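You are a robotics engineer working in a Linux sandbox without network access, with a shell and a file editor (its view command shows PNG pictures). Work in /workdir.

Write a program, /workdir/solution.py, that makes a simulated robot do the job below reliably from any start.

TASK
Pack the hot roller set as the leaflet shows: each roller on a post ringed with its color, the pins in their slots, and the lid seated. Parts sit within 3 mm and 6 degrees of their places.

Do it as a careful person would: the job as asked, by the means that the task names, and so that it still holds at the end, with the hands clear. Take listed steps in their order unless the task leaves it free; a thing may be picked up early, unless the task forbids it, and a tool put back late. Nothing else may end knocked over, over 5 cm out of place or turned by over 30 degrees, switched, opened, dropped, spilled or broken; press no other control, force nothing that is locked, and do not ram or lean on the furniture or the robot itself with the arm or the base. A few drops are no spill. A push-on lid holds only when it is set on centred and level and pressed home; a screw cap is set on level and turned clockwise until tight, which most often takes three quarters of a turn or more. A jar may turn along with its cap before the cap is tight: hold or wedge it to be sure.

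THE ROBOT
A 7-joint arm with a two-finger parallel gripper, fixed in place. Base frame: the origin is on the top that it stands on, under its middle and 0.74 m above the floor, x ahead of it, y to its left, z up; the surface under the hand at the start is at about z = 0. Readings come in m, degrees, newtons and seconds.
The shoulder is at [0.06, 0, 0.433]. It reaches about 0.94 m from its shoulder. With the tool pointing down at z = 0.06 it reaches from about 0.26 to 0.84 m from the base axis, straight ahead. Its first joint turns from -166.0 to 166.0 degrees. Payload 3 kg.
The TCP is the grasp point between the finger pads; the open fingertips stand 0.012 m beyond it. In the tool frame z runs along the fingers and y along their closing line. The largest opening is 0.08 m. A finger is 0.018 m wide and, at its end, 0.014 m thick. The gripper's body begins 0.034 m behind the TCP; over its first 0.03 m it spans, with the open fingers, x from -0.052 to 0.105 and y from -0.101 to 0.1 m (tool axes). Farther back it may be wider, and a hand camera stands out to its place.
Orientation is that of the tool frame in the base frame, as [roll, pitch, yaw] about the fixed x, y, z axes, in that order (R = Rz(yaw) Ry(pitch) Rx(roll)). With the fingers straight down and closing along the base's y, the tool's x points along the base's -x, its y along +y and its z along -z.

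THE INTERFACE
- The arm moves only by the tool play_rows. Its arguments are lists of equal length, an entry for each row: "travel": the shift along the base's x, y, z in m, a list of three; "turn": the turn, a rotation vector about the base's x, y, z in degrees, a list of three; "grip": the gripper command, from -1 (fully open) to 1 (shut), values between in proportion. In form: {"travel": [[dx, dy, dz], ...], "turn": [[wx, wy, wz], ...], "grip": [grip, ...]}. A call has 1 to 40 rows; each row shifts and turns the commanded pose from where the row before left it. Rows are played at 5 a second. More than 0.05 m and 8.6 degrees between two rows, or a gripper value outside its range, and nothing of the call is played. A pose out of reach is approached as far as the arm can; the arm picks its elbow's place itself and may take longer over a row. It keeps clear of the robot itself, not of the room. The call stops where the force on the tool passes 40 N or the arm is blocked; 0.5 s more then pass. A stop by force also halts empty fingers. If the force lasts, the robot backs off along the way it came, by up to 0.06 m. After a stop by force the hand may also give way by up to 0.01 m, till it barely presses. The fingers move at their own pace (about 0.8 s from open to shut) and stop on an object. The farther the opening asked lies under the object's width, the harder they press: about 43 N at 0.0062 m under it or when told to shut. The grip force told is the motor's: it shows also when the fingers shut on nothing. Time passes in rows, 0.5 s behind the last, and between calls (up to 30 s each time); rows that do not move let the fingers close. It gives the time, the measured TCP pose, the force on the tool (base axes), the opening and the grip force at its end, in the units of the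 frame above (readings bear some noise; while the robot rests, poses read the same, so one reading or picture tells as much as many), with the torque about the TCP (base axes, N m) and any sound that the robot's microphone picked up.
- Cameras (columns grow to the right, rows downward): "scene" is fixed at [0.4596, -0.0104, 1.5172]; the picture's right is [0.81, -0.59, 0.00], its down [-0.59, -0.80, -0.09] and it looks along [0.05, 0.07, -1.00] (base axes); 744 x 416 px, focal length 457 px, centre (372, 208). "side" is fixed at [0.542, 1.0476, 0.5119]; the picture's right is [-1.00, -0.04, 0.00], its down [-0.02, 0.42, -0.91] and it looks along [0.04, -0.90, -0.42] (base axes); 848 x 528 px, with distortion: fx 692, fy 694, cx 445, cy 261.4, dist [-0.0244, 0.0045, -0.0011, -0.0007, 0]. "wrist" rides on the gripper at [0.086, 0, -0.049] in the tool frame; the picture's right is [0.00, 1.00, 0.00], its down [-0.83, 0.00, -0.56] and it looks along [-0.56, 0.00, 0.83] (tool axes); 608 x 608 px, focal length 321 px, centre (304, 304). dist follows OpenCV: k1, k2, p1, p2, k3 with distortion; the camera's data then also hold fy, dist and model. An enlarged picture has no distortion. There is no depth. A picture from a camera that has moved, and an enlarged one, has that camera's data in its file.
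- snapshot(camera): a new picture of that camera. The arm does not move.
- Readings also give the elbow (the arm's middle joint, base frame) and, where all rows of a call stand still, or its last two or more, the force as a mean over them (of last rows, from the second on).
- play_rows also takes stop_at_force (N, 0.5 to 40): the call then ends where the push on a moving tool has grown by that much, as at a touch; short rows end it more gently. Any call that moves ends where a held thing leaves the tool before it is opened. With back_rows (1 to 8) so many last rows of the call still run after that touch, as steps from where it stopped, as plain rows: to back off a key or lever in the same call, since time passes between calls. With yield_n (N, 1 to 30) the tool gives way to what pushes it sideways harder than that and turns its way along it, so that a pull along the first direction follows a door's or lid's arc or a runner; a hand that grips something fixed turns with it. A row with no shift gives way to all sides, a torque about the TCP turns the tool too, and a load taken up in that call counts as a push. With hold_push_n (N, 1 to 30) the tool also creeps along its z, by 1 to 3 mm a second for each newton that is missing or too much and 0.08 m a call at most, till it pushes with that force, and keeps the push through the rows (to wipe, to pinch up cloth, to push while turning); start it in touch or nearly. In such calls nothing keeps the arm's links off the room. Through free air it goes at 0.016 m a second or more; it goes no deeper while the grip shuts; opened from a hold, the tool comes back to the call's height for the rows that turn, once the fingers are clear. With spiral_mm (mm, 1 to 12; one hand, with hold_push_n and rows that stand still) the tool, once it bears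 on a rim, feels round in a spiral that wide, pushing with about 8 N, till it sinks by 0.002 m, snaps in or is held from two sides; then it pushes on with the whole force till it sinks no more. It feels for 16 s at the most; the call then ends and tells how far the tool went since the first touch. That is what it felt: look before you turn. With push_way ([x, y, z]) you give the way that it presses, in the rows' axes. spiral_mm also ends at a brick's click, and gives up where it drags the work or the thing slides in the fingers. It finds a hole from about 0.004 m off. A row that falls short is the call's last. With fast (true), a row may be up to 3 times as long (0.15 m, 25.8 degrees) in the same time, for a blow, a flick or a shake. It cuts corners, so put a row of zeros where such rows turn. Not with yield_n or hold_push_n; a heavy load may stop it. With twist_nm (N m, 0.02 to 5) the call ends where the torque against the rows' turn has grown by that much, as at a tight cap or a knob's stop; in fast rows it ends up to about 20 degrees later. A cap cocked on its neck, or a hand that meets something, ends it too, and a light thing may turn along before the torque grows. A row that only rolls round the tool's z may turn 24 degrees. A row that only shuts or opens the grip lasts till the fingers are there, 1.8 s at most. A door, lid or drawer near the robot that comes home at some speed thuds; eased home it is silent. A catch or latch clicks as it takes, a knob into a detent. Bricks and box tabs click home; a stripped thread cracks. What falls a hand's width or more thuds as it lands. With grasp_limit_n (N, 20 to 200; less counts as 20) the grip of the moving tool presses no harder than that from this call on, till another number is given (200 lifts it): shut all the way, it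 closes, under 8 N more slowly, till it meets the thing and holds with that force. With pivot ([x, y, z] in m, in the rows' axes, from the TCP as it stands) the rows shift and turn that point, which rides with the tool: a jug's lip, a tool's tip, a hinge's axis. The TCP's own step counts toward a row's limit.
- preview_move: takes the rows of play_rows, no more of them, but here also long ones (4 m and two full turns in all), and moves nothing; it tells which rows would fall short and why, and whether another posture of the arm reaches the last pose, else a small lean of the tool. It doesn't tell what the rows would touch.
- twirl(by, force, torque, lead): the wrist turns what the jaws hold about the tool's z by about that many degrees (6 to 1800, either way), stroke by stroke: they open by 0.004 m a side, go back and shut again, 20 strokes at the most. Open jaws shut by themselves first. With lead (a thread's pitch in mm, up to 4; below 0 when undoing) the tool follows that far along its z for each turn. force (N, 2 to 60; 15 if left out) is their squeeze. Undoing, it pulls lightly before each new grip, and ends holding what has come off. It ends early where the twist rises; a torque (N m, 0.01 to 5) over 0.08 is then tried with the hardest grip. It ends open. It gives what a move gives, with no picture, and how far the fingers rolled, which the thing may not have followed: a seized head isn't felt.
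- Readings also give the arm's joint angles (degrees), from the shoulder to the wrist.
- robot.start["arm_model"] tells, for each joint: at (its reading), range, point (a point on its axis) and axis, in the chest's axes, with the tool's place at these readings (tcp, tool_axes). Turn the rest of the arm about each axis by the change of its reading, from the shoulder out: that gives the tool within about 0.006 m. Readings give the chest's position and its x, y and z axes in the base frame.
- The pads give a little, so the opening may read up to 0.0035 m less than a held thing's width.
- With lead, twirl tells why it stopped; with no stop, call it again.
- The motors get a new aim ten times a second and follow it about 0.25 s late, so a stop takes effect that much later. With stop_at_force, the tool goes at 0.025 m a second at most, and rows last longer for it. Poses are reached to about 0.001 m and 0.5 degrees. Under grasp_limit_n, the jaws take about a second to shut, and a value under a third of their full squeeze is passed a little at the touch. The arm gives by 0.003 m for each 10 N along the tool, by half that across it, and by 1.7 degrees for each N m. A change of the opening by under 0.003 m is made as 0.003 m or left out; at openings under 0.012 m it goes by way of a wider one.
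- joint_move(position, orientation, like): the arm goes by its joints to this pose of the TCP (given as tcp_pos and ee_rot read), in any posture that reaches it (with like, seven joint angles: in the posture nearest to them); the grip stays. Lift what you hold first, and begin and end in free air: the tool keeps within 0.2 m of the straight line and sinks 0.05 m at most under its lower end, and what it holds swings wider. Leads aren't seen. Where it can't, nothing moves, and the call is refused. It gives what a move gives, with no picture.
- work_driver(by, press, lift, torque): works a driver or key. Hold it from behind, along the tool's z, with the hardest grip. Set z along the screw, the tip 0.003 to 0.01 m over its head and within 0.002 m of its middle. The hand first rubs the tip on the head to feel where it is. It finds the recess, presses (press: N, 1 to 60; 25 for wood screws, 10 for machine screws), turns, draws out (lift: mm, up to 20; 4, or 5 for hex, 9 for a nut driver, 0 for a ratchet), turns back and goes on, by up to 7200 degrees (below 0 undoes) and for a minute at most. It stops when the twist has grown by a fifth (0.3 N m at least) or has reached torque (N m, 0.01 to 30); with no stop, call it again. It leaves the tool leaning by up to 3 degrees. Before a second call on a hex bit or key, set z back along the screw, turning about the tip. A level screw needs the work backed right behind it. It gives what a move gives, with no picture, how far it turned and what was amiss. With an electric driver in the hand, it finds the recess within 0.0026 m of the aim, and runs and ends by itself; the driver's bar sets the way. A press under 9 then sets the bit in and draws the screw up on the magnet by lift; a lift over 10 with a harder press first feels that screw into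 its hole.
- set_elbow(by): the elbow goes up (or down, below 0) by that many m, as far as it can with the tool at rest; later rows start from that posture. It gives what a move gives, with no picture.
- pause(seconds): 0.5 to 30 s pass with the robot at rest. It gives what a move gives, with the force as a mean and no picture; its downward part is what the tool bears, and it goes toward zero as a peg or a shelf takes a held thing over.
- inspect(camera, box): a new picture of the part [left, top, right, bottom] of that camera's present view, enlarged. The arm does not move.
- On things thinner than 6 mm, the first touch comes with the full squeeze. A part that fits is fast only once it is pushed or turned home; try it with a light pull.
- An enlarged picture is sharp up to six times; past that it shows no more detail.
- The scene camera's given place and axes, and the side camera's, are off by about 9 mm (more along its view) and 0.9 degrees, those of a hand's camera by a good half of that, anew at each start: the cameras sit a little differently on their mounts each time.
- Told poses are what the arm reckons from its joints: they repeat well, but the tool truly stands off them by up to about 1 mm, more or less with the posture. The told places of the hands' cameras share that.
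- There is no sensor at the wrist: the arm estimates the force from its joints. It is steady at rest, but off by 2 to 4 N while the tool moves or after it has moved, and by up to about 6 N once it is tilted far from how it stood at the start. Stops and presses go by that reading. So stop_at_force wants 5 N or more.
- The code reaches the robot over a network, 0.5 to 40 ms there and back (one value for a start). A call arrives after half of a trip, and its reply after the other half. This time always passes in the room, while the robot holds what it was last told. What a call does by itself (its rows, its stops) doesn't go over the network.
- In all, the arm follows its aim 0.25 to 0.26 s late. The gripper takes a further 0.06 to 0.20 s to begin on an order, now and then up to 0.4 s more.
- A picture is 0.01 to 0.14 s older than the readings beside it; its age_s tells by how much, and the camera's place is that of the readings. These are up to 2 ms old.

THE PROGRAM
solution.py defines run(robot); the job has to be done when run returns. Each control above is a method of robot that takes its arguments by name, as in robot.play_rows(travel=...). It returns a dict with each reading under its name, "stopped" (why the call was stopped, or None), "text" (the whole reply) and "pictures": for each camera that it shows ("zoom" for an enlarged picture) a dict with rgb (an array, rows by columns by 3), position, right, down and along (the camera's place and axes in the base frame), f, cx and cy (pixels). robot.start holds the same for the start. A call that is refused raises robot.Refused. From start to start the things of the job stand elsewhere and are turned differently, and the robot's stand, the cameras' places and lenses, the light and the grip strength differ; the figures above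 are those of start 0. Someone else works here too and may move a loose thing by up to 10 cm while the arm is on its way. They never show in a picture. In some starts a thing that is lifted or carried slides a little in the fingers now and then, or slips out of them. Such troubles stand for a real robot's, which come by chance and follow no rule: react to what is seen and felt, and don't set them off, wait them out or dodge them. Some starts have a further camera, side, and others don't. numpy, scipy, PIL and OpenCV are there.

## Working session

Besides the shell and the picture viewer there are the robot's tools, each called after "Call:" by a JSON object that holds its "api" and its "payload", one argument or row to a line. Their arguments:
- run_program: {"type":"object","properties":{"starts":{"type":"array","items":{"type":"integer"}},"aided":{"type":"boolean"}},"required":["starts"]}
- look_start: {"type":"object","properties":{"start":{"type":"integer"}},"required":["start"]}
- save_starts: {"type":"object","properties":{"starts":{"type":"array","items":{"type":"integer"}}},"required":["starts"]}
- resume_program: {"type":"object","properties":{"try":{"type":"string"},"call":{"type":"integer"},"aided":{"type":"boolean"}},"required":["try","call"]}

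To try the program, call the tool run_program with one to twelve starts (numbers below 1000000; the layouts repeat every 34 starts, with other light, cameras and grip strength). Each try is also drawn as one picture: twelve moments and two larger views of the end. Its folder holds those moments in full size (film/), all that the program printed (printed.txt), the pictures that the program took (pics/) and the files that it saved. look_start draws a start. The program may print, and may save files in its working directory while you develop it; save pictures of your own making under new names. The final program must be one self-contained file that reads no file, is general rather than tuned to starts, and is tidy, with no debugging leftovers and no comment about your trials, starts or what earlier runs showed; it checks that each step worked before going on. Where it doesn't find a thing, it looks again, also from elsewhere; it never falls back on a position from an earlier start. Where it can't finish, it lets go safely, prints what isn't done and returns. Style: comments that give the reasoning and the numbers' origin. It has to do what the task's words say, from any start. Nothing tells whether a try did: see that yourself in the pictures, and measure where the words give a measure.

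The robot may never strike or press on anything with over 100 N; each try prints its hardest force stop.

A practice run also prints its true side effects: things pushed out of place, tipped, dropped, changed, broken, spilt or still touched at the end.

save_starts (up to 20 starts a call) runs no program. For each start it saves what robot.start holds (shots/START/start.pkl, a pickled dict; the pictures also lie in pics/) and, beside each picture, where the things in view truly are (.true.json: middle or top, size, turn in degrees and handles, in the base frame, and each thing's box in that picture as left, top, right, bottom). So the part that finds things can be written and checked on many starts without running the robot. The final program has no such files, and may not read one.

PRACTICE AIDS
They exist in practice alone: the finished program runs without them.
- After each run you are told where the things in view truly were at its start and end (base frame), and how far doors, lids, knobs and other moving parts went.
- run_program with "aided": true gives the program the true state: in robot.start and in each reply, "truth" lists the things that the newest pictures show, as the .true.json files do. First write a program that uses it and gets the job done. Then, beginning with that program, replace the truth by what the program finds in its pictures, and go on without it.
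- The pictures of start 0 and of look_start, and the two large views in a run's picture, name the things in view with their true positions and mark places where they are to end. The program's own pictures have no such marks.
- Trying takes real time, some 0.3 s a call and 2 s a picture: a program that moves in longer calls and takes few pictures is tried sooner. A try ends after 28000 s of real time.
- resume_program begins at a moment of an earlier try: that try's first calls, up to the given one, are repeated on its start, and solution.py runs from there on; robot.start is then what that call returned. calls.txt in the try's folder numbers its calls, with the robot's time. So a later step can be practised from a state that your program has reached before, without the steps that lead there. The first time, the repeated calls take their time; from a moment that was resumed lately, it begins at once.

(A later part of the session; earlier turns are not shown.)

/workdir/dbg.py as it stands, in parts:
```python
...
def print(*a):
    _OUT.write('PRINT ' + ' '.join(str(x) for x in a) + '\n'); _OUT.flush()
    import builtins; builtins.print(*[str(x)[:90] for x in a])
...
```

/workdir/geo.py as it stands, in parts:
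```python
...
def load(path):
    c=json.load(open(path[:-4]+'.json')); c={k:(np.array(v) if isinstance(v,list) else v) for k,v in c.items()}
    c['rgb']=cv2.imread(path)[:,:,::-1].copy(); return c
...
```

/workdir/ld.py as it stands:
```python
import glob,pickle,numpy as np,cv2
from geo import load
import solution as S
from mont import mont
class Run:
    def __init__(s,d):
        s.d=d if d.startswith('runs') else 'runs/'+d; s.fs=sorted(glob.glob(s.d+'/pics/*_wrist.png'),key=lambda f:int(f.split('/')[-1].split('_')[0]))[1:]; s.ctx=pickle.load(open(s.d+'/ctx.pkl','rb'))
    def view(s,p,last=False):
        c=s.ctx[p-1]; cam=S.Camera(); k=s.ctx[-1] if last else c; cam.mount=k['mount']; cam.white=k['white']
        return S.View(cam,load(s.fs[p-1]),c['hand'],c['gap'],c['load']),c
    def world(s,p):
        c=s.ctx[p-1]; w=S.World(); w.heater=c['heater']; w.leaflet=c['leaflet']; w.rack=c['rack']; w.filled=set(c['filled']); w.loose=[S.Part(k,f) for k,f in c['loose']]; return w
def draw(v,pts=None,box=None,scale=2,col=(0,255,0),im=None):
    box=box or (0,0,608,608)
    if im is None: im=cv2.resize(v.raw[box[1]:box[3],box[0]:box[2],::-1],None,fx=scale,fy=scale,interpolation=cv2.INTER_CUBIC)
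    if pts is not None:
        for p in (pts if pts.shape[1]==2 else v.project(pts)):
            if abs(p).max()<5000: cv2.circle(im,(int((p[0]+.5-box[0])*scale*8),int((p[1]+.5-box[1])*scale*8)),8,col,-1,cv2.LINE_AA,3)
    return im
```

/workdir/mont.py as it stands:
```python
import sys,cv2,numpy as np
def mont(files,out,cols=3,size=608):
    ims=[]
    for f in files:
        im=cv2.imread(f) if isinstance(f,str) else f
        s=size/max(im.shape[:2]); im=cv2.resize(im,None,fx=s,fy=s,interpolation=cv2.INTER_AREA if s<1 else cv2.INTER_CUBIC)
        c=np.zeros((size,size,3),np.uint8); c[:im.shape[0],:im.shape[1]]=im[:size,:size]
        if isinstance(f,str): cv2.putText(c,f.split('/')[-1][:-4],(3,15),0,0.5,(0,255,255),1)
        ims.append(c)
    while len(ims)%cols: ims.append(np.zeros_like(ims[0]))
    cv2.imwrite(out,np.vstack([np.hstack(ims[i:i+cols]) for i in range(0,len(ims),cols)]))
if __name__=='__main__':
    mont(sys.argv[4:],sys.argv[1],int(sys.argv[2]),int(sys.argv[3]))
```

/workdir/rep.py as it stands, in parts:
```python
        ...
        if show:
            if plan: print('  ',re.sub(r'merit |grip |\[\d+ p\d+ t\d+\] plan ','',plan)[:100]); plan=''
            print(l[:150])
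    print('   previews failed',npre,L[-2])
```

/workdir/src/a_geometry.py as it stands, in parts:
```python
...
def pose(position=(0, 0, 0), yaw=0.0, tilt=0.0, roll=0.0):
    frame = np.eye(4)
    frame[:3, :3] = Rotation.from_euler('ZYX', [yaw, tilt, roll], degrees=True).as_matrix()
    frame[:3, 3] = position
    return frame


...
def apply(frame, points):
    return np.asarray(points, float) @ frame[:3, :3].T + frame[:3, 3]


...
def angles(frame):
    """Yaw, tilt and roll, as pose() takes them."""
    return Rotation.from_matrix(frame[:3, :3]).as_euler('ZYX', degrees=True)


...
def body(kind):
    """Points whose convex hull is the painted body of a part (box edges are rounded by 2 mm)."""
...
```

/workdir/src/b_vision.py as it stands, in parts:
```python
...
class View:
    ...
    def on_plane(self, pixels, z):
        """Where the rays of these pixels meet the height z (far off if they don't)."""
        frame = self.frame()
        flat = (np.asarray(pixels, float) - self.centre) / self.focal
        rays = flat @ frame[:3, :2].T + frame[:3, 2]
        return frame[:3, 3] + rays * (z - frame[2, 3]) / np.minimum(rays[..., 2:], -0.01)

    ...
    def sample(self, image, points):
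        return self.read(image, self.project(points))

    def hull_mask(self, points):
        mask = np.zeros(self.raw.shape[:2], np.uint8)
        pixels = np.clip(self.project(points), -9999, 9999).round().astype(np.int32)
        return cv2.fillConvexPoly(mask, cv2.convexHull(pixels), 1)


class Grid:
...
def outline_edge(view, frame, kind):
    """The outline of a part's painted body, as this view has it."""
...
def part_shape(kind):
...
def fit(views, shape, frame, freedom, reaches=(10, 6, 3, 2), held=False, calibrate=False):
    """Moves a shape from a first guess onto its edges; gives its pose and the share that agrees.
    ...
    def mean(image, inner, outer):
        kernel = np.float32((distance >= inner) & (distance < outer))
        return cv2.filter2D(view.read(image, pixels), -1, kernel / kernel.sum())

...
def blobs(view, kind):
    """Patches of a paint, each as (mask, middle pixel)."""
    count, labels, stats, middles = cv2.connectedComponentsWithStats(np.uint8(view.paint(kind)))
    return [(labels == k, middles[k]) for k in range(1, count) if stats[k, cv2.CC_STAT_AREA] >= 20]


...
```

```bash
cd /workdir && python3 rep.py 008; ls runs/008_start32 runs/008_start32/film
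```

```text
== runs/008_start1
   large 6.7 z0.050 [ 0. 40.] w0.033 pick r0.17 t-24 place r0.37 t103 drop 0.000 seat 4
[143 p25 t190] put short 21.7  F [-1.4, 0.4, -1.1]
   large 15.0 z0.050 [0. 0.] w0.033 pick r0.54 t14 place r0.36 t-70 drop 0.000 seat 5
PRINT Trying again: the large part slipped out of the fingers.
   pin 10.4 z0.063 [0. 0.] w0.006 pick r0.63 t41 place r0.45 t105 drop 0.000 seat 13
[248 p41 t325] approach moved 54.4 ERR(-0.8 -1.8 0.0 yaw-2.4 tilt 3)
   pin 10.6 z0.063 [0. 0.] w0.006 pick r0.59 t41 place r0.45 t105 drop 0.000 seat 13
[254 p42 t329] approach moved 29.0 ERR(1.2 -1.3 0.0 yaw-0.6 tilt 3)
   pin 10.8 z0.063 [0. 0.] w0.006 pick r0.66 t41 place r0.45 t105 drop 0.000 seat 13
[260 p43 t340] approach moved 83.4 ERR(1.9 -0.8 -0.0 yaw4.8 tilt 3)
   pin 9.6 z0.063 [0. 0.] w0.006 pick r0.61 t44 place r0.45 t105 drop 0.000 seat 13
[266 p44 t350] approach moved 29.7 ERR(1.7 -1.1 0.0 yaw-0.6 tilt 3)
   pin 10.9 z0.063 [0. 0.] w0.006 pick r0.66 t42 place r0.45 t105 drop 0.000 seat 13
[272 p45 t360] approach moved 84.2 ERR(1.9 -0.8 0.0 yaw5.0 tilt 3)
PRINT Trying again: the pin part is not where it was.
   pin 10.0 z0.063 [0. 0.] w0.006 pick r0.61 t44 place r0.45 t105 drop 0.000 seat 13
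[279 p46 t372] approach moved 29.6 ERR(1.4 -0.8 0.0 yaw-0.8 tilt 3)
   pin 10.9 z0.063 [0. 0.] w0.006 pick r0.66 t42 place r0.45 t105 drop 0.000 seat 13
[285 p47 t382] approach moved 83.9 ERR(2.0 -0.9 0.0 yaw4.8 tilt 3)
   pin 9.8 z0.063 [0. 0.] w0.006 pick r0.61 t44 place r0.45 t105 drop 0.000 seat 13
[291 p48 t393] approach moved 29.6 ERR(1.5 -0.9 0.0 yaw-0.6 tilt 3)
   pin 10.9 z0.063 [0. 0.] w0.006 pick r0.66 t42 place r0.45 t105 drop 0.000 seat 13
[297 p49 t403] approach moved 84.4 ERR(1.5 -0.6 0.0 yaw4.8 tilt 3)
   pin 10.4 z0.063 [0. 0.] w0.006 pick r0.61 t44 place r0.45 t105 drop 0.000 seat 13
[303 p50 t413] approach moved 30.3 ERR(1.9 -1.3 0.0 yaw-0.5 tilt 3)
PRINT Trying again: the pin part is not where it was.
   pin 10.8 z0.063 [0. 0.] w0.006 pick r0.66 t42 place r0.45 t105 drop 0.000 seat 13
[310 p51 t423] approach moved 84.3 ERR(1.7 -0.7 0.0 yaw4.9 tilt 3)
   pin 10.3 z0.063 [0. 0.] w0.006 pick r0.61 t44 place r0.45 t105 drop 0.000 seat 13
[316 p52 t433] approach moved 30.1 ERR(1.8 -0.7 0.0 yaw-0.8 tilt 3)
   pin 10.9 z0.063 [0. 0.] w0.006 pick r0.66 t42 place r0.45 t105 drop 0.000 seat 13
[322 p53 t443] approach moved 84.3 ERR(1.8 -0.7 0.0 yaw4.8 tilt 3)
   pin 10.3 z0.063 [0. 0.] w0.006 pick r0.61 t44 place r0.45 t105 drop 0.000 seat 13
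[328 p54 t453] approach moved 29.9 ERR(1.6 -0.8 0.0 yaw-0.4 tilt 3)
   pin 10.9 z0.063 [0. 0.] w0.006 pick r0.66 t42 place r0.45 t105 drop 0.000 seat 13
[334 p55 t464] approach moved 83.8 ERR(2.1 -0.8 0.0 yaw4.9 tilt 3)
PRINT Trying again: the pin part is not where it was.
   pin 9.9 z0.063 [0. 0.] w0.006 pick r0.61 t44 place r0.45 t105 drop 0.000 seat 13
[341 p56 t475] approach moved 29.7 ERR(1.7 -0.7 0.0 yaw-0.6 tilt 3)
   pin 10.9 z0.063 [0. 0.] w0.006 pick r0.66 t42 place r0.45 t105 drop 0.000 seat 13
[347 p57 t485] approach moved 84.2 ERR(1.9 -0.9 0.0 yaw5.0 tilt 3)
   pin 10.2 z0.063 [0. 0.] w0.006 pick r0.61 t44 place r0.45 t105 drop 0.000 seat 13
[353 p58 t495] approach moved 30.0 ERR(1.8 -0.7 0.0 yaw-0.4 tilt 3)
   pin 10.9 z0.063 [0. 0.] w0.006 pick r0.66 t42 place r0.45 t105 drop 0.000 seat 13
[359 p59 t505] approach moved 84.3 ERR(1.9 -0.8 0.0 yaw4.9 tilt 3)
   pin 10.4 z0.063 [0. 0.] w0.006 pick r0.61 t44 place r0.45 t105 drop 0.000 seat 13
[365 p60 t515] approach moved 30.0 ERR(1.8 -0.7 0.0 yaw-0.5 tilt 3)
PRINT Trying again: the pin part is not where it was.
PRINT Stopped: the pin part is not where it was.
   previews failed 1 cpu 142
== runs/008_start4
   small 15.9 z0.050 [0. 0.] w0.026 pick r0.57 t19 place r0.33 t12 drop 0.000 seat 8
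[185 p34 t247] heater share 0.48 moved 1.8 ERR(3.0 0.3 0.0 yaw-0.7 tilt 0)
[192 p36 t252] heater share 0.50 moved 1.3 ERR(2.5 0.2 0.0 yaw-0.7 tilt 0)
[199 p38 t257] heater share 0.52 moved 1.4 ERR(3.0 0.2 0.0 yaw-0.7 tilt 0)
[206 p40 t263] heater share 0.50 moved 1.2 ERR(2.6 0.2 0.0 yaw-0.7 tilt 0)
PRINT Trying again: the seat could not be measured.
PRINT Stopped: holding.
   previews failed 0 cpu 27
== runs/008_start13
   jumbo 13.9 z0.050 [ 0. 10.] w0.040 pick r0.26 t24 place r0.49 t24 drop 0.000 seat 0
   [59] play_rows stopped=stopped in row 1: the arm was blocked (arm near the robot's body); the []
[59 p13 t73] put short 66.7 STOP F [0.0, -0.1, -2.0]
   jumbo 11.6 z0.058 [ 0. 10.] w0.040 pick r0.52 t54 place r0.50 t13 drop 0.000 seat 3
[94 p19 t116] approach NONE
   pin 10.0 z0.063 [0. 0.] w0.006 pick r0.59 t3 place r0.44 t-67 drop 0.000 seat 9
   true in hand [ 0.1  0.2 -2.6] tilt 0 gap 0.0053
[253 p44 t331] seated off 3.4 share 0.85
[253 p44 t331] unseated 
   pin 3.9 z0.063 [0. 0.] w0.006 pick r0.60 t11 place r0.48 t-69 drop 0.000 seat 11
PRINT Trying again: the fingers met something on the way down.
   pin 6.0 z0.063 [0. 0.] w0.006 pick r0.60 t10 place r0.48 t-69 drop 0.000 seat 11
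   true in hand [-0.2  0.2 -5. ] tilt 0 gap 0.0051
   [299] play_rows stopped=stopped in row 3: the force on the tool passed its limit at 40 N (the  []
[299 p50 t399] put short 5.4 STOP F [-1.0, -1.2, 1.0]
   previews failed 0 cpu 56
== runs/008_start18
   jumbo 11.3 z0.058 [ 0. 10.] w0.040 pick r0.53 t-46 place r0.37 t13 drop 0.000 seat 3
[84 p18 t106] approach NONE
   large 11.1 z0.058 [ 0. 10.] w0.033 pick r0.58 t-20 place r0.47 t-28 drop 0.000 seat 6
[168 p32 t219] approach NONE
   pin 10.1 z0.063 [0. 0.] w0.006 pick r0.53 t13 place r0.42 t105 drop 0.000 seat 9
[246 p45 t332] seated off 3.7 share 0.79
[246 p45 t332] unseated 
   pin 8.4 z0.058 [0. 0.] w0.006 pick r0.52 t189 place r0.40 t106 drop 0.004 seat 10
[261 p47 t357] put short 18.1 STOP F [-0.3, -1.6, 2.5]
[267 p48 t363] put short 12.5 STOP F [-0.3, -1.2, 1.8]
[273 p49 t369] put short 19.0 STOP F [0.7, 0.4, 1.6]
[279 p50 t375] put short 12.5 STOP F [-0.2, -1.6, 0.6]
[285 p51 t381] put short 18.4 STOP F [-0.6, -0.9, 0.7]
[291 p52 t387] put short 12.3 STOP F [-0.3, -2.3, 2.8]
PRINT Trying again: the pin part would not go into its place.
PRINT Stopped: holding.
   previews failed 0 cpu 48
== runs/008_start29
   large 15.2 z0.050 [0. 0.] w0.033 pick r0.36 t13 place r0.34 t-56 drop 0.000 seat 6
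[203 p30 t240] approach moved 68.2 ERR(0.6 0.4 0.0 tilt 0)
   pin 7.8 z0.058 [0. 0.] w0.006 pick r0.65 t64 place r0.36 t-65 drop 0.000 seat 9
PRINT Trying again: the fingers met something on the way down.
   pin 10.0 z0.063 [0. 0.] w0.006 pick r0.59 t73 place r0.36 t-65 drop 0.000 seat 9
[288 p42 t369] put short 22.4 STOP F [0.0, 0.3, 0.5]
   pin 9.6 z0.058 [0. 0.] w0.006 pick r0.57 t71 place r0.38 t-66 drop 0.004 seat 10
[314 p46 t408] put short 19.3 STOP F [1.2, -0.5, 1.0]
[320 p47 t414] put short 18.9 STOP F [-0.4, -0.9, 4.1]
[326 p48 t419] put short 18.5 STOP F [-0.8, -0.8, 3.5]
   true in hand [ 2.8 -0.7  0.8] tilt 1 gap 0.0053
[335 p50 t428] seated off 3.6 share 0.90
[335 p50 t428] unseated 
   pin 6.2 z0.063 [0. 0.] w0.006 pick r0.67 t68 place r0.41 t-67 drop 0.000 seat 11
[352 p52 t455] put short 11.0 STOP F [-1.0, 0.0, 3.8]
[358 p53 t462] put short 10.3 STOP F [-0.7, 0.4, 1.1]
[364 p54 t467] put short 22.9 STOP F [-1.2, -1.0, 3.3]
   pin 6.4 z0.063 [0. 0.] w0.006 pick r0.62 t71 place r0.43 t-69 drop 0.000 seat 12
[390 p58 t500] put short 22.8 STOP F [-0.9, 1.5, -0.1]
   lid 14.4 z0.099 [0. 0.] w0.016 pick r0.76 t-68 place r0.38 t96 drop 0.000 seat 14
[426 p64 t540] approach NONE
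   lid 14.4 z0.099 [0. 0.] w0.016 pick r0.76 t-69 place r0.38 t96 drop 0.000 seat 14
[437 p66 t548] approach NONE
   lid 14.4 z0.099 [0. 0.] w0.016 pick r0.76 t-69 place r0.38 t96 drop 0.000 seat 14
[448 p68 t554] approach NONE
   lid 14.4 z0.099 [0. 0.] w0.016 pick r0.76 t-69 place r0.38 t96 drop 0.000 seat 14
[459 p70 t561] approach NONE
   lid 14.4 z0.099 [0. 0.] w0.016 pick r0.76 t-69 place r0.38 t96 drop 0.000 seat 14
[470 p72 t568] approach NONE
PRINT Trying again: the lid part is not where it was.
   lid 14.4 z0.099 [0. 0.] w0.016 pick r0.76 t-69 place r0.38 t96 drop 0.000 seat 14
[482 p74 t576] approach NONE
   lid 14.4 z0.099 [0. 0.] w0.016 pick r0.76 t-69 place r0.38 t96 drop 0.000 seat 14
[493 p76 t583] approach NONE
   lid 14.4 z0.099 [0. 0.] w0.016 pick r0.76 t-69 place r0.38 t96 drop 0.000 seat 14
[504 p78 t590] approach NONE
   lid 14.4 z0.099 [0. 0.] w0.016 pick r0.76 t-69 place r0.38 t96 drop 0.000 seat 14
[515 p80 t598] approach NONE
   lid 14.4 z0.099 [0. 0.] w0.016 pick r0.76 t-68 place r0.38 t96 drop 0.000 seat 14
[526 p82 t605] approach NONE
PRINT Trying again: the lid part is not where it was.
   lid 14.4 z0.099 [0. 0.] w0.016 pick r0.76 t-69 place r0.38 t96 drop 0.000 seat 14
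[538 p84 t612] approach NONE
   lid 14.4 z0.099 [0. 0.] w0.016 pick r0.76 t-69 place r0.38 t96 drop 0.000 seat 14
[549 p86 t620] approach NONE
   lid 14.4 z0.099 [0. 0.] w0.016 pick r0.76 t-69 place r0.38 t96 drop 0.000 seat 14
[560 p88 t626] approach NONE
   lid 14.4 z0.099 [0. 0.] w0.016 pick r0.76 t-69 place r0.38 t96 drop 0.000 seat 14
[571 p90 t633] approach NONE
   lid 14.4 z0.099 [0. 0.] w0.016 pick r0.76 t-69 place r0.38 t96 drop 0.000 seat 14
[582 p92 t640] approach NONE
PRINT Trying again: the lid part is not where it was.
   lid 14.4 z0.099 [0. 0.] w0.016 pick r0.76 t-69 place r0.38 t96 drop 0.000 seat 14
[593 p94 t648] approach NONE
   lid 14.4 z0.099 [0. 0.] w0.016 pick r0.76 t-69 place r0.38 t96 drop 0.000 seat 14
[604 p96 t655] approach NONE
   lid 14.4 z0.099 [0. 0.] w0.016 pick r0.76 t-69 place r0.38 t96 drop 0.000 seat 14
[615 p98 t662] approach NONE
   lid 14.4 z0.099 [0. 0.] w0.016 pick r0.76 t-69 place r0.38 t96 drop 0.000 seat 14
[626 p100 t669] approach NONE
   lid 14.4 z0.099 [0. 0.] w0.016 pick r0.76 t-69 place r0.38 t96 drop 0.000 seat 14
[637 p102 t676] approach NONE
PRINT Trying again: the lid part is not where it was.
PRINT Stopped: the lid part is not where it was.
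   previews failed 27 cpu 68
== runs/008_start32
   large 11.5 z0.050 [  0. -20.] w0.033 pick r0.83 t12 place r0.44 t65 drop 0.000 seat 4
   [151] play_rows stopped=stopped in row 21: the force on the tool passed its limit at 40 N (the []
PRINT Trying again: the arm did not arrive (stopped in row 21: the force on the tool passed its limit at 40 N (the readings are from after the stop); 
   large 11.5 z0.050 [  0. -20.] w0.033 pick r0.83 t12 place r0.44 t65 drop 0.000 seat 4
   [155] play_rows stopped=stopped in row 2: the force on the tool passed its limit at 103 N (the []
PRINT Trying again: the arm did not arrive (stopped in row 2: the force on the tool passed its limit at 103 N (the readings are from after the stop); 
   large 11.5 z0.050 [  0. -20.] w0.033 pick r0.83 t12 place r0.44 t65 drop 0.000 seat 4
   [159] play_rows stopped=stopped in row 2: the force on the tool passed its limit at 86 N (the  []
PRINT Trying again: the arm did not arrive (stopped in row 2: the force on the tool passed its limit at 86 N (the readings are from after the stop); t
   large 11.5 z0.050 [  0. -20.] w0.033 pick r0.83 t12 place r0.44 t65 drop 0.000 seat 4
   [163] play_rows stopped=stopped in row 2: the force on the tool passed its limit at 85 N (the  []
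PRINT Trying again: the arm did not arrive (stopped in row 2: the force on the tool passed its limit at 85 N (the readings are from after the stop); t
   large 11.5 z0.050 [  0. -20.] w0.033 pick r0.83 t12 place r0.44 t65 drop 0.000 seat 4
   [167] play_rows stopped=stopped in row 2: the force on the tool passed its limit at 78 N (the  []
PRINT Trying again: the arm did not arrive (stopped in row 2: the force on the tool passed its limit at 78 N (the readings are from after the stop); t
PRINT Stopped: the arm did not arrive (stopped in row 2: the force on the tool passed its limit at 78 N (the readings are from after the stop); the co
   previews failed 0 cpu 29
runs/008_start32:
calls.txt
ctx.pkl
film
film.png
log.txt
pics
printed.txt
solution.py

runs/008_start32/film:
00_0s.png
01_17s.png
02_31s.png
03_51s.png
04_65s.png
05_88s.png
06_99s.png
07_123s.png
08_139s.png
09_168s.png
10_189s.png
11_212s.png
```

```bash
cd /workdir && sed -i 's/            print(l\[:150\])/            nshow+=1\n            if nshow<=int(__import__("os").environ.get("N",14)) or "Stopped" in l or "Not done" in l: print(l[:130])/; s/npre=0$/npre=0; nshow=0/; s/            if plan: print/            if plan and nshow<int(__import__("os").environ.get("N",14)): print/' rep.py && cat > t6.py <<'E'
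from ld import *
np.set_printoptions(precision=3,suppress=True)
r=Run('008_start32'); c=r.ctx[-1]
print('leaflet',c['leaflet'][:3,3],S.angles(c['leaflet']))
import json,glob
for f in glob.glob('shots/32/**/*scene*.true.json',recursive=True):
    t=json.load(open(f)); t=t['things'] if isinstance(t,dict) else t
    for x in t:
        if 'leaf' in x['name'] or 'large' in x['name']: print(x)
for x in r.ctx[3]['truth']+r.ctx[2]['truth']:
    if 'leaf' in x['name']: print(x)
E
python3 t6.py; sed -n 145,156p runs/008_start32/calls.txt | cut -c1-250
```

```text
leaflet [-0.051  0.202  0.   ] [88.72  0.    0.  ]
{'name': 'large roller', 'centre': [0.235, -0.415, 0.031], 'size': [0.033, 0.033, 0.062], 'yaw': 161.0, 'tilt': 0, 'foot_top_z': [0.0, 0.062], 'box': [276, 173, 292, 190]}
{'name': 'large roller', 'centre': [0.255, -0.334, 0.031], 'size': [0.033, 0.033, 0.062], 'yaw': 10.0, 'tilt': 0, 'foot_top_z': [0.0, 0.062], 'box': [306, 162, 321, 179]}
{'name': 'large roller', 'centre': [0.505, -0.383, 0.031], 'size': [0.033, 0.033, 0.062], 'yaw': -146.0, 'tilt': 0, 'foot_top_z': [0.0, 0.062], 'box': [345, 251, 358, 265]}
145 175.4 s play_rows
146 175.4 s snapshot
147 178.2 s preview_move
148 178.2 s preview_move
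149 179.2 s play_rows
150 179.2 s preview_move
151 184.1 s play_rows
152 185.0 s play_rows
153 188.8 s play_rows
154 188.9 s preview_move
155 190.2 s play_rows
156 192.2 s play_rows
```

View /workdir/runs/008_start32/film/11_212s.png

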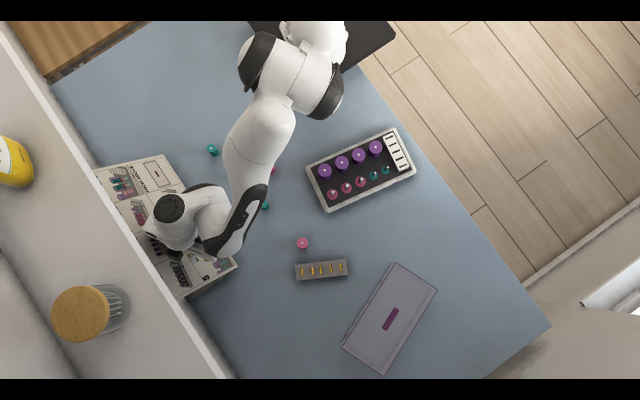

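```bash
cd /workdir && cat mont.py; cat > t6.py <<'E'
from ld import *
r=Run('008_start32')
ims=[draw(r.view(p,True)[0],None,None,1) for p in range(1,8)]
mont(ims,'pics/m.png',4,(400,400))
E
python3 t6.py; cat t2.py; ls runs; ls shots | head -50
```

```text
import sys,cv2,numpy as np
def mont(files,out,cols=3,size=608):
    ims=[]
    for f in files:
        im=cv2.imread(f) if isinstance(f,str) else f
        s=size/max(im.shape[:2]); im=cv2.resize(im,None,fx=s,fy=s,interpolation=cv2.INTER_AREA if s<1 else cv2.INTER_CUBIC)
        c=np.zeros((size,size,3),np.uint8); c[:im.shape[0],:im.shape[1]]=im[:size,:size]
        if isinstance(f,str): cv2.putText(c,f.split('/')[-1][:-4],(3,15),0,0.5,(0,255,255),1)
        ims.append(c)
    while len(ims)%cols: ims.append(np.zeros_like(ims[0]))
    cv2.imwrite(out,np.vstack([np.hstack(ims[i:i+cols]) for i in range(0,len(ims),cols)]))
if __name__=='__main__':
    mont(sys.argv[4:],sys.argv[1],int(sys.argv[2]),int(sys.argv[3]))
import sys,glob,time,pickle,numpy as np,cv2
from geo import load,truth
import solution as S
def mkview(cam,f,gap=.08):
    c=load(f)
    M=np.array([c['right'],c['down'],c['along']]).T
    Tc=np.eye(4);Tc[:3,:3]=M;Tc[:3,3]=c['position']
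    C=np.eye(4);C[:3,:3]=np.array([[0,1,0],[.8273,0,.5618],[.5618,0,-.8273]]).T;C[:3,3]=[-.0866,0,.0492]
    H=Tc@np.linalg.inv(C); u,_,vt=np.linalg.svd(H[:3,:3]); H[:3,:3]=u@vt
    return S.View(cam,c,H,gap)
def survey(s):
    cam=S.Camera(); vs=[mkview(cam,f) for f in sorted(glob.glob(f'runs/006_start{s}/pics/*_wrist.png'))[1:]]
    cam.balance(vs); return cam,vs
ST=(1,2,3,6,9,11,14,19,24,26,27,33)
if __name__=='__main__':
  ims=[]
  for s in ST:
    cam,vs=survey(s); T=truth(s); t0=time.time()
    h,sc,sh=S.find_heater(vs,set()); t1=time.time()
    ht=[t for t in T if 'heater' in t['name']][0]
    l,ls=S.find_leaflet(vs); t2=time.time()
    print(s,np.round(cam.white,2),'heater',np.round((h[:2,3]-ht['centre'][:2])*1000),round((S.angles(h)[0]-ht['yaw']+180)%360-180,1),'%.2f %.2f'%(sc,sh),'leaf',np.round(l[:2,3],2),round(S.angles(l)[0]),'%.2f'%ls,'t %.1f %.1f'%(t1-t0,t2-t1))
    v=max(vs,key=lambda v:v.hull_mask(S.apply(l,S.leaflet_points([-.21,.21],[0,.265]))).sum()*(S.local(v.frame(),l[:3,3])[2]>.2))
    im=np.clip(v.rgb*(.6+.4*v.clear[...,None]),0,255).astype(np.uint8)[:,:,::-1].copy()
    cv2.polylines(im,[v.project(S.apply(l,S.leaflet_points([-.21,.21],[0,.265])))[[0,1,3,2]].round().astype(np.int32)],True,(0,255,0),1)
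    ims.append(im)
  from mont import mont; mont(ims,'pics/m.png',4,450)
003_start0
004_start0
005_start0
006_start1
006_start11
006_start14
006_start19
006_start2
006_start24
006_start26
006_start27
006_start3
006_start33
006_start6
006_start9
007_start9
008_start1
008_start13
008_start18
008_start29
008_start32
008_start4
0
1
10
11
12
13
14
15
16
17
18
19
2
20
21
22
23
24
25
26
27
28
29
3
30
31
32
33
4
5
6
7
8
9Traceback (most recent call last):
  File "/workdir/t6.py", line 4, in <module>
    mont(ims,'pics/m.png',4,(400,400))
    ~~~~^^^^^^^^^^^^^^^^^^^^^^^^^^^^^^
  File "/workdir/mont.py", line 6, in mont
    s=size/max(im.shape[:2]); im=cv2.resize(im,None,fx=s,fy=s,interpolation=cv2.INTER_AREA if s<1 else cv2.INTER_CUBIC)
      ~~~~^~~~~~~~~~~~~~~~~~
TypeError: unsupported operand type(s) for /: 'tuple' and 'int'
```

View /workdir/pics/m.png

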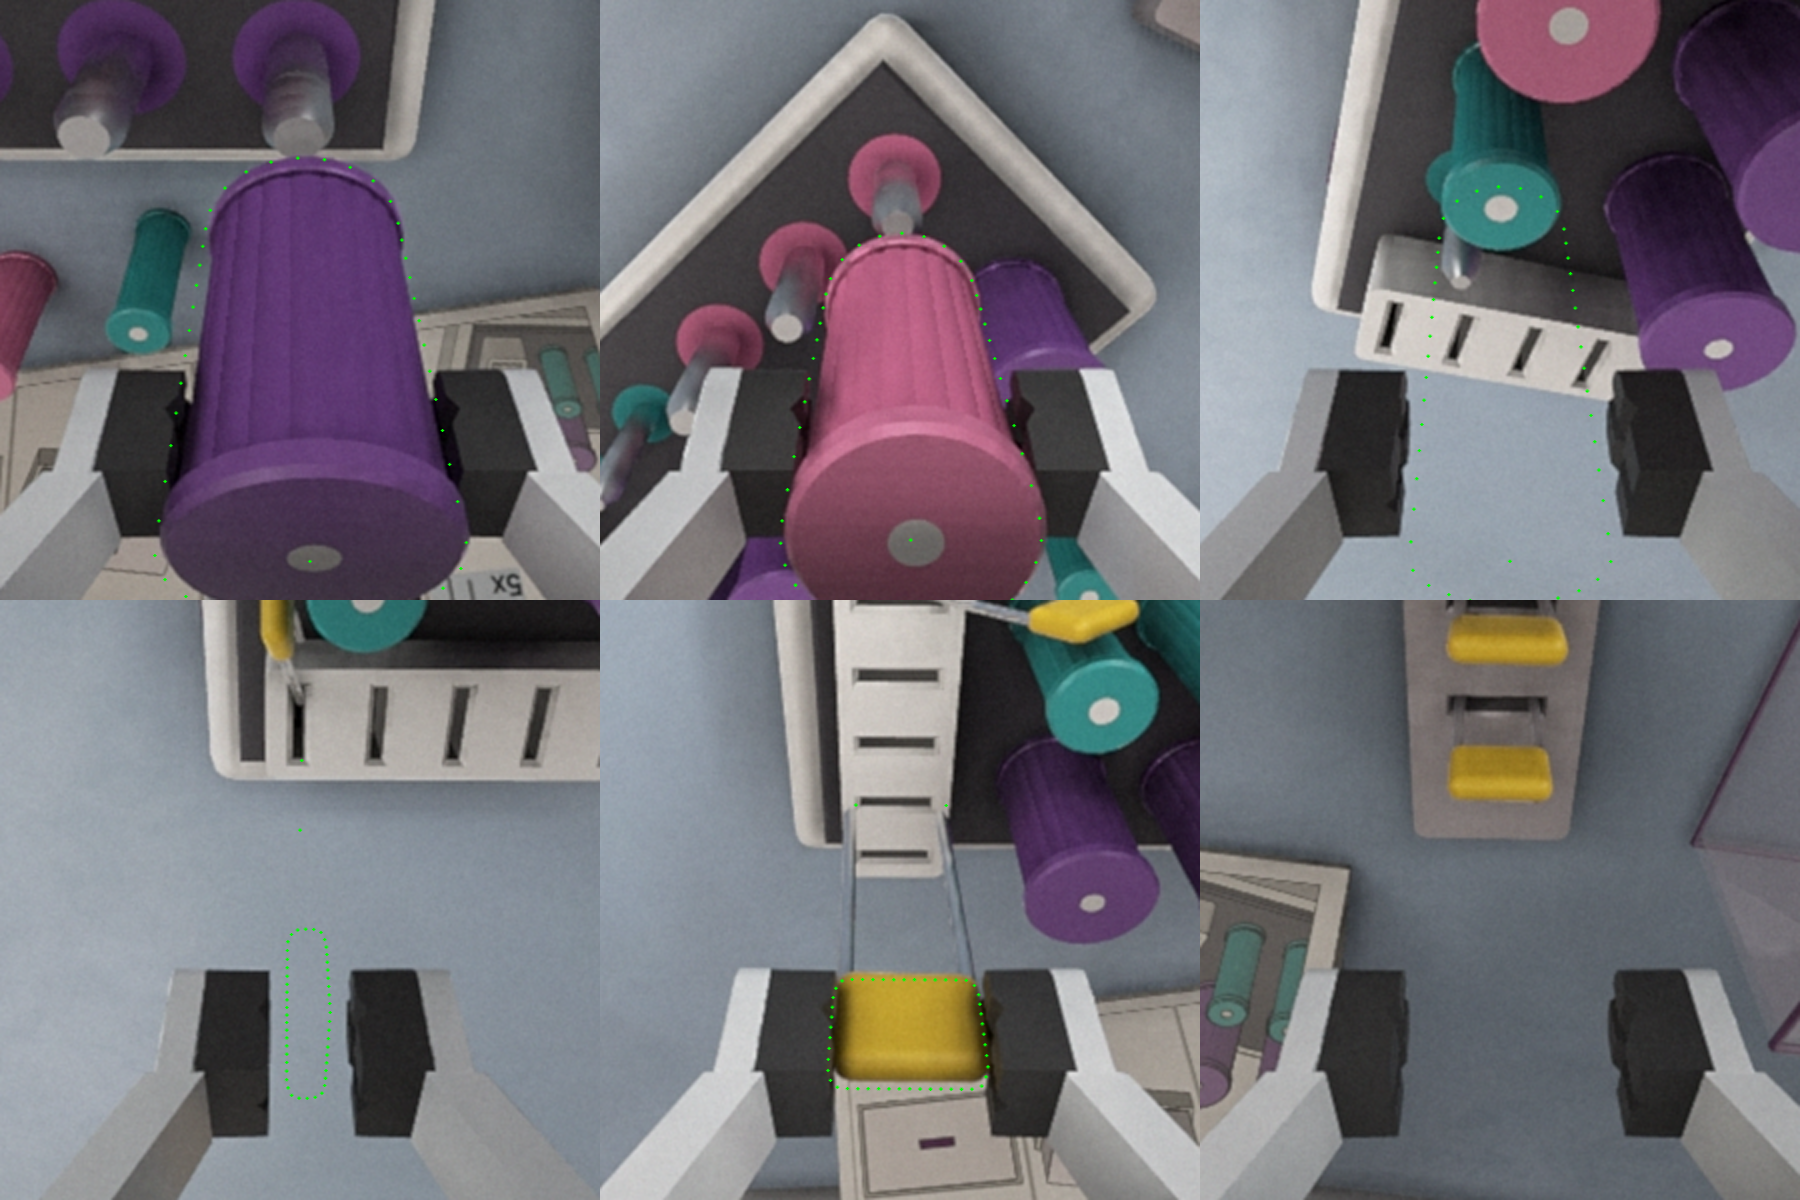

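```bash
cd /workdir && sed -i 's/(400,400)/380/' t6.py && python3 t6.py
```

```text
(no output)
```

View /workdir/pics/m.png

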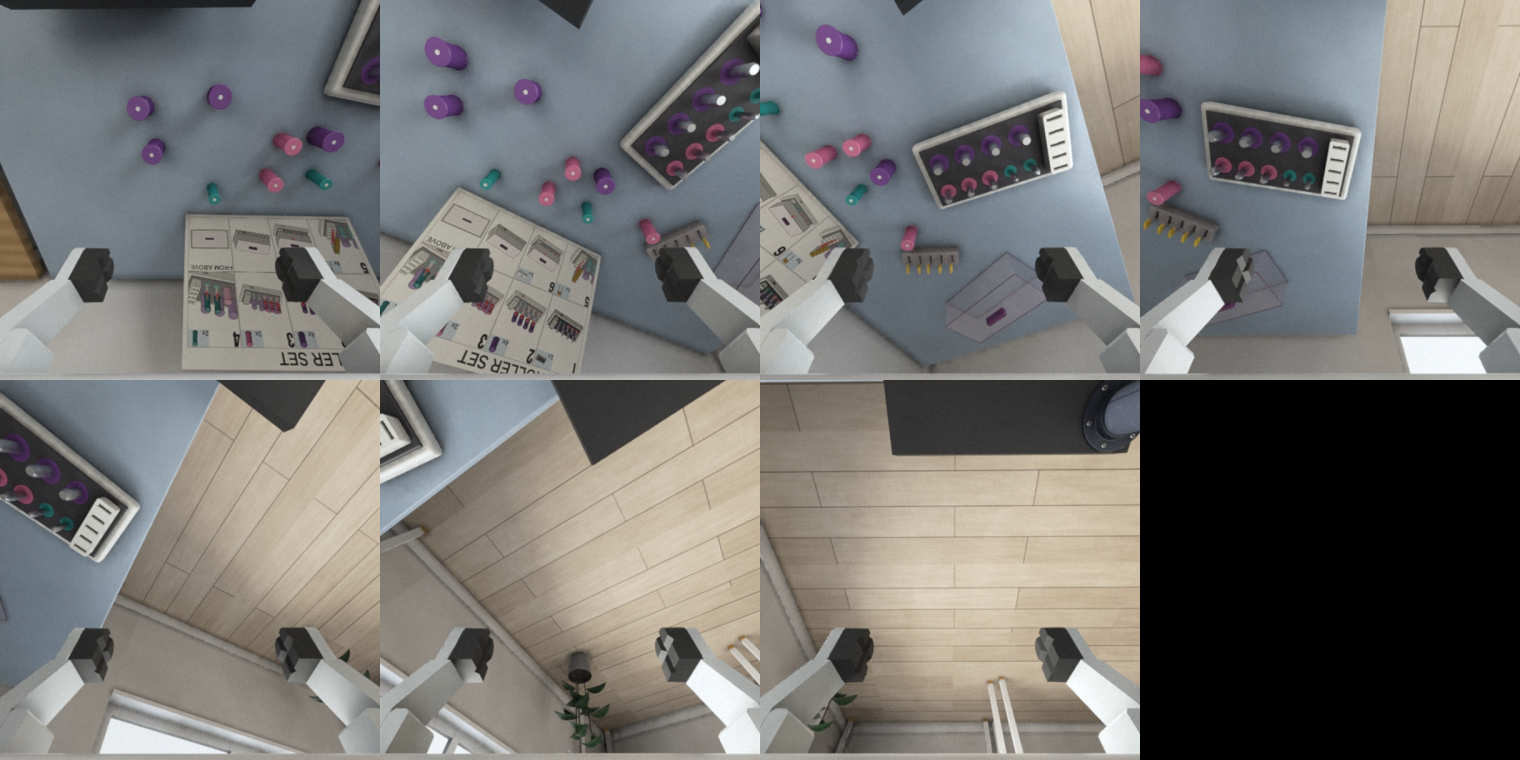

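```bash
cd /workdir && cat > t6.py <<'E'
from ld import *
ims=[]
for d,p in (('008_start1',41),('008_start1',42),('008_start1',43),('008_start29',64),('008_start13',19),('008_start18',32)):
    r=Run(d); v,c=r.view(p)
    pts=np.vstack([S.apply(f,S.outline_edge(v,f,k)[0]) for k,f in c['loose']])
    ims.append(draw(v,pts,(154,150,454,450),2))
    if p>40:
      for kind,stance in (('pin',S.pose((0,0,.004))),('lid',S.pose())):
        for mask,mid in S.blobs(v,kind):
            centre = S.apply(stance, S.body(kind).mean(0)); at=v.on_plane(mid,centre[2])
            def overlap(frame):
                hull = v.hull_mask(S.apply(frame, S.body(kind))) > 0
                return np.count_nonzero(hull & mask) / max(np.count_nonzero(hull | mask), 1)
            g=max((S.pose(at, yaw) @ S.pose(-centre) @ stance for yaw in range(0, 180, 12)), key=overlap)
            f,sh=S.fit([v], S.part_shape(kind), g, S.ON_TABLE, reaches=(5, 3, 2))
            if mask.sum()>100: print(d,p,kind,mid.round(),mask.sum(),'%.2f %.2f %.2f'%(overlap(g),overlap(f),sh), v.sample(v.clear,at[None]))
mont(ims,'pics/m.png',3,520)
E
python3 t6.py
```

```text
008_start1 41 pin [377. 313.] 573 0.52 0.52 0.88 [1.]
008_start1 41 pin [445. 312.] 864 0.63 0.63 0.77 [1.]
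008_start1 41 pin [253. 315.] 614 0.63 0.60 0.65 [1.]
008_start1 41 pin [308. 313.] 537 0.59 0.59 0.90 [1.]
008_start1 41 pin [187. 317.] 952 0.76 0.74 0.79 [1.]
008_start1 41 lid [105. 461.] 478 0.04 0.04 0.05 [1.]
008_start1 41 lid [275. 551.] 2409 0.64 0.63 0.09 [0.]
008_start1 42 pin [ 45. 309.] 1690 0.83 0.84 0.75 [1.]
008_start1 42 pin [117. 311.] 1291 0.78 0.80 0.75 [1.]
008_start1 42 pin [173. 313.] 1085 0.77 0.80 0.92 [1.]
008_start1 42 pin [242. 315.] 684 0.66 0.67 0.90 [1.]
008_start1 42 pin [310. 318.] 476 0.54 0.52 0.79 [1.]
008_start1 42 lid [115. 464.] 667 0.06 0.06 0.04 [1.]
008_start1 42 lid [314. 480.] 132 0.03 0.04 0.05 [1.]
008_start1 42 lid [121. 546.] 3483 0.80 0.75 0.34 [1.]
008_start1 43 pin [572. 301.] 1498 0.72 0.73 0.67 [1.]
008_start1 43 pin [501. 305.] 1158 0.68 0.70 0.73 [1.]
008_start1 43 pin [432. 310.] 749 0.55 0.57 0.83 [1.]
008_start1 43 pin [377. 313.] 614 0.57 0.57 0.90 [1.]
008_start1 43 pin [307. 318.] 512 0.54 0.59 0.92 [1.]
008_start1 43 lid [159. 466.] 222 0.03 0.03 0.05 [1.]
008_start1 43 lid [461. 469.] 193 0.03 0.03 0.06 [1.]
008_start1 43 lid [348. 550.] 3584 0.87 0.85 0.29 [0.]
008_start29 64 lid [326. 306.] 4806 0.80 0.82 0.36 [1.]
```

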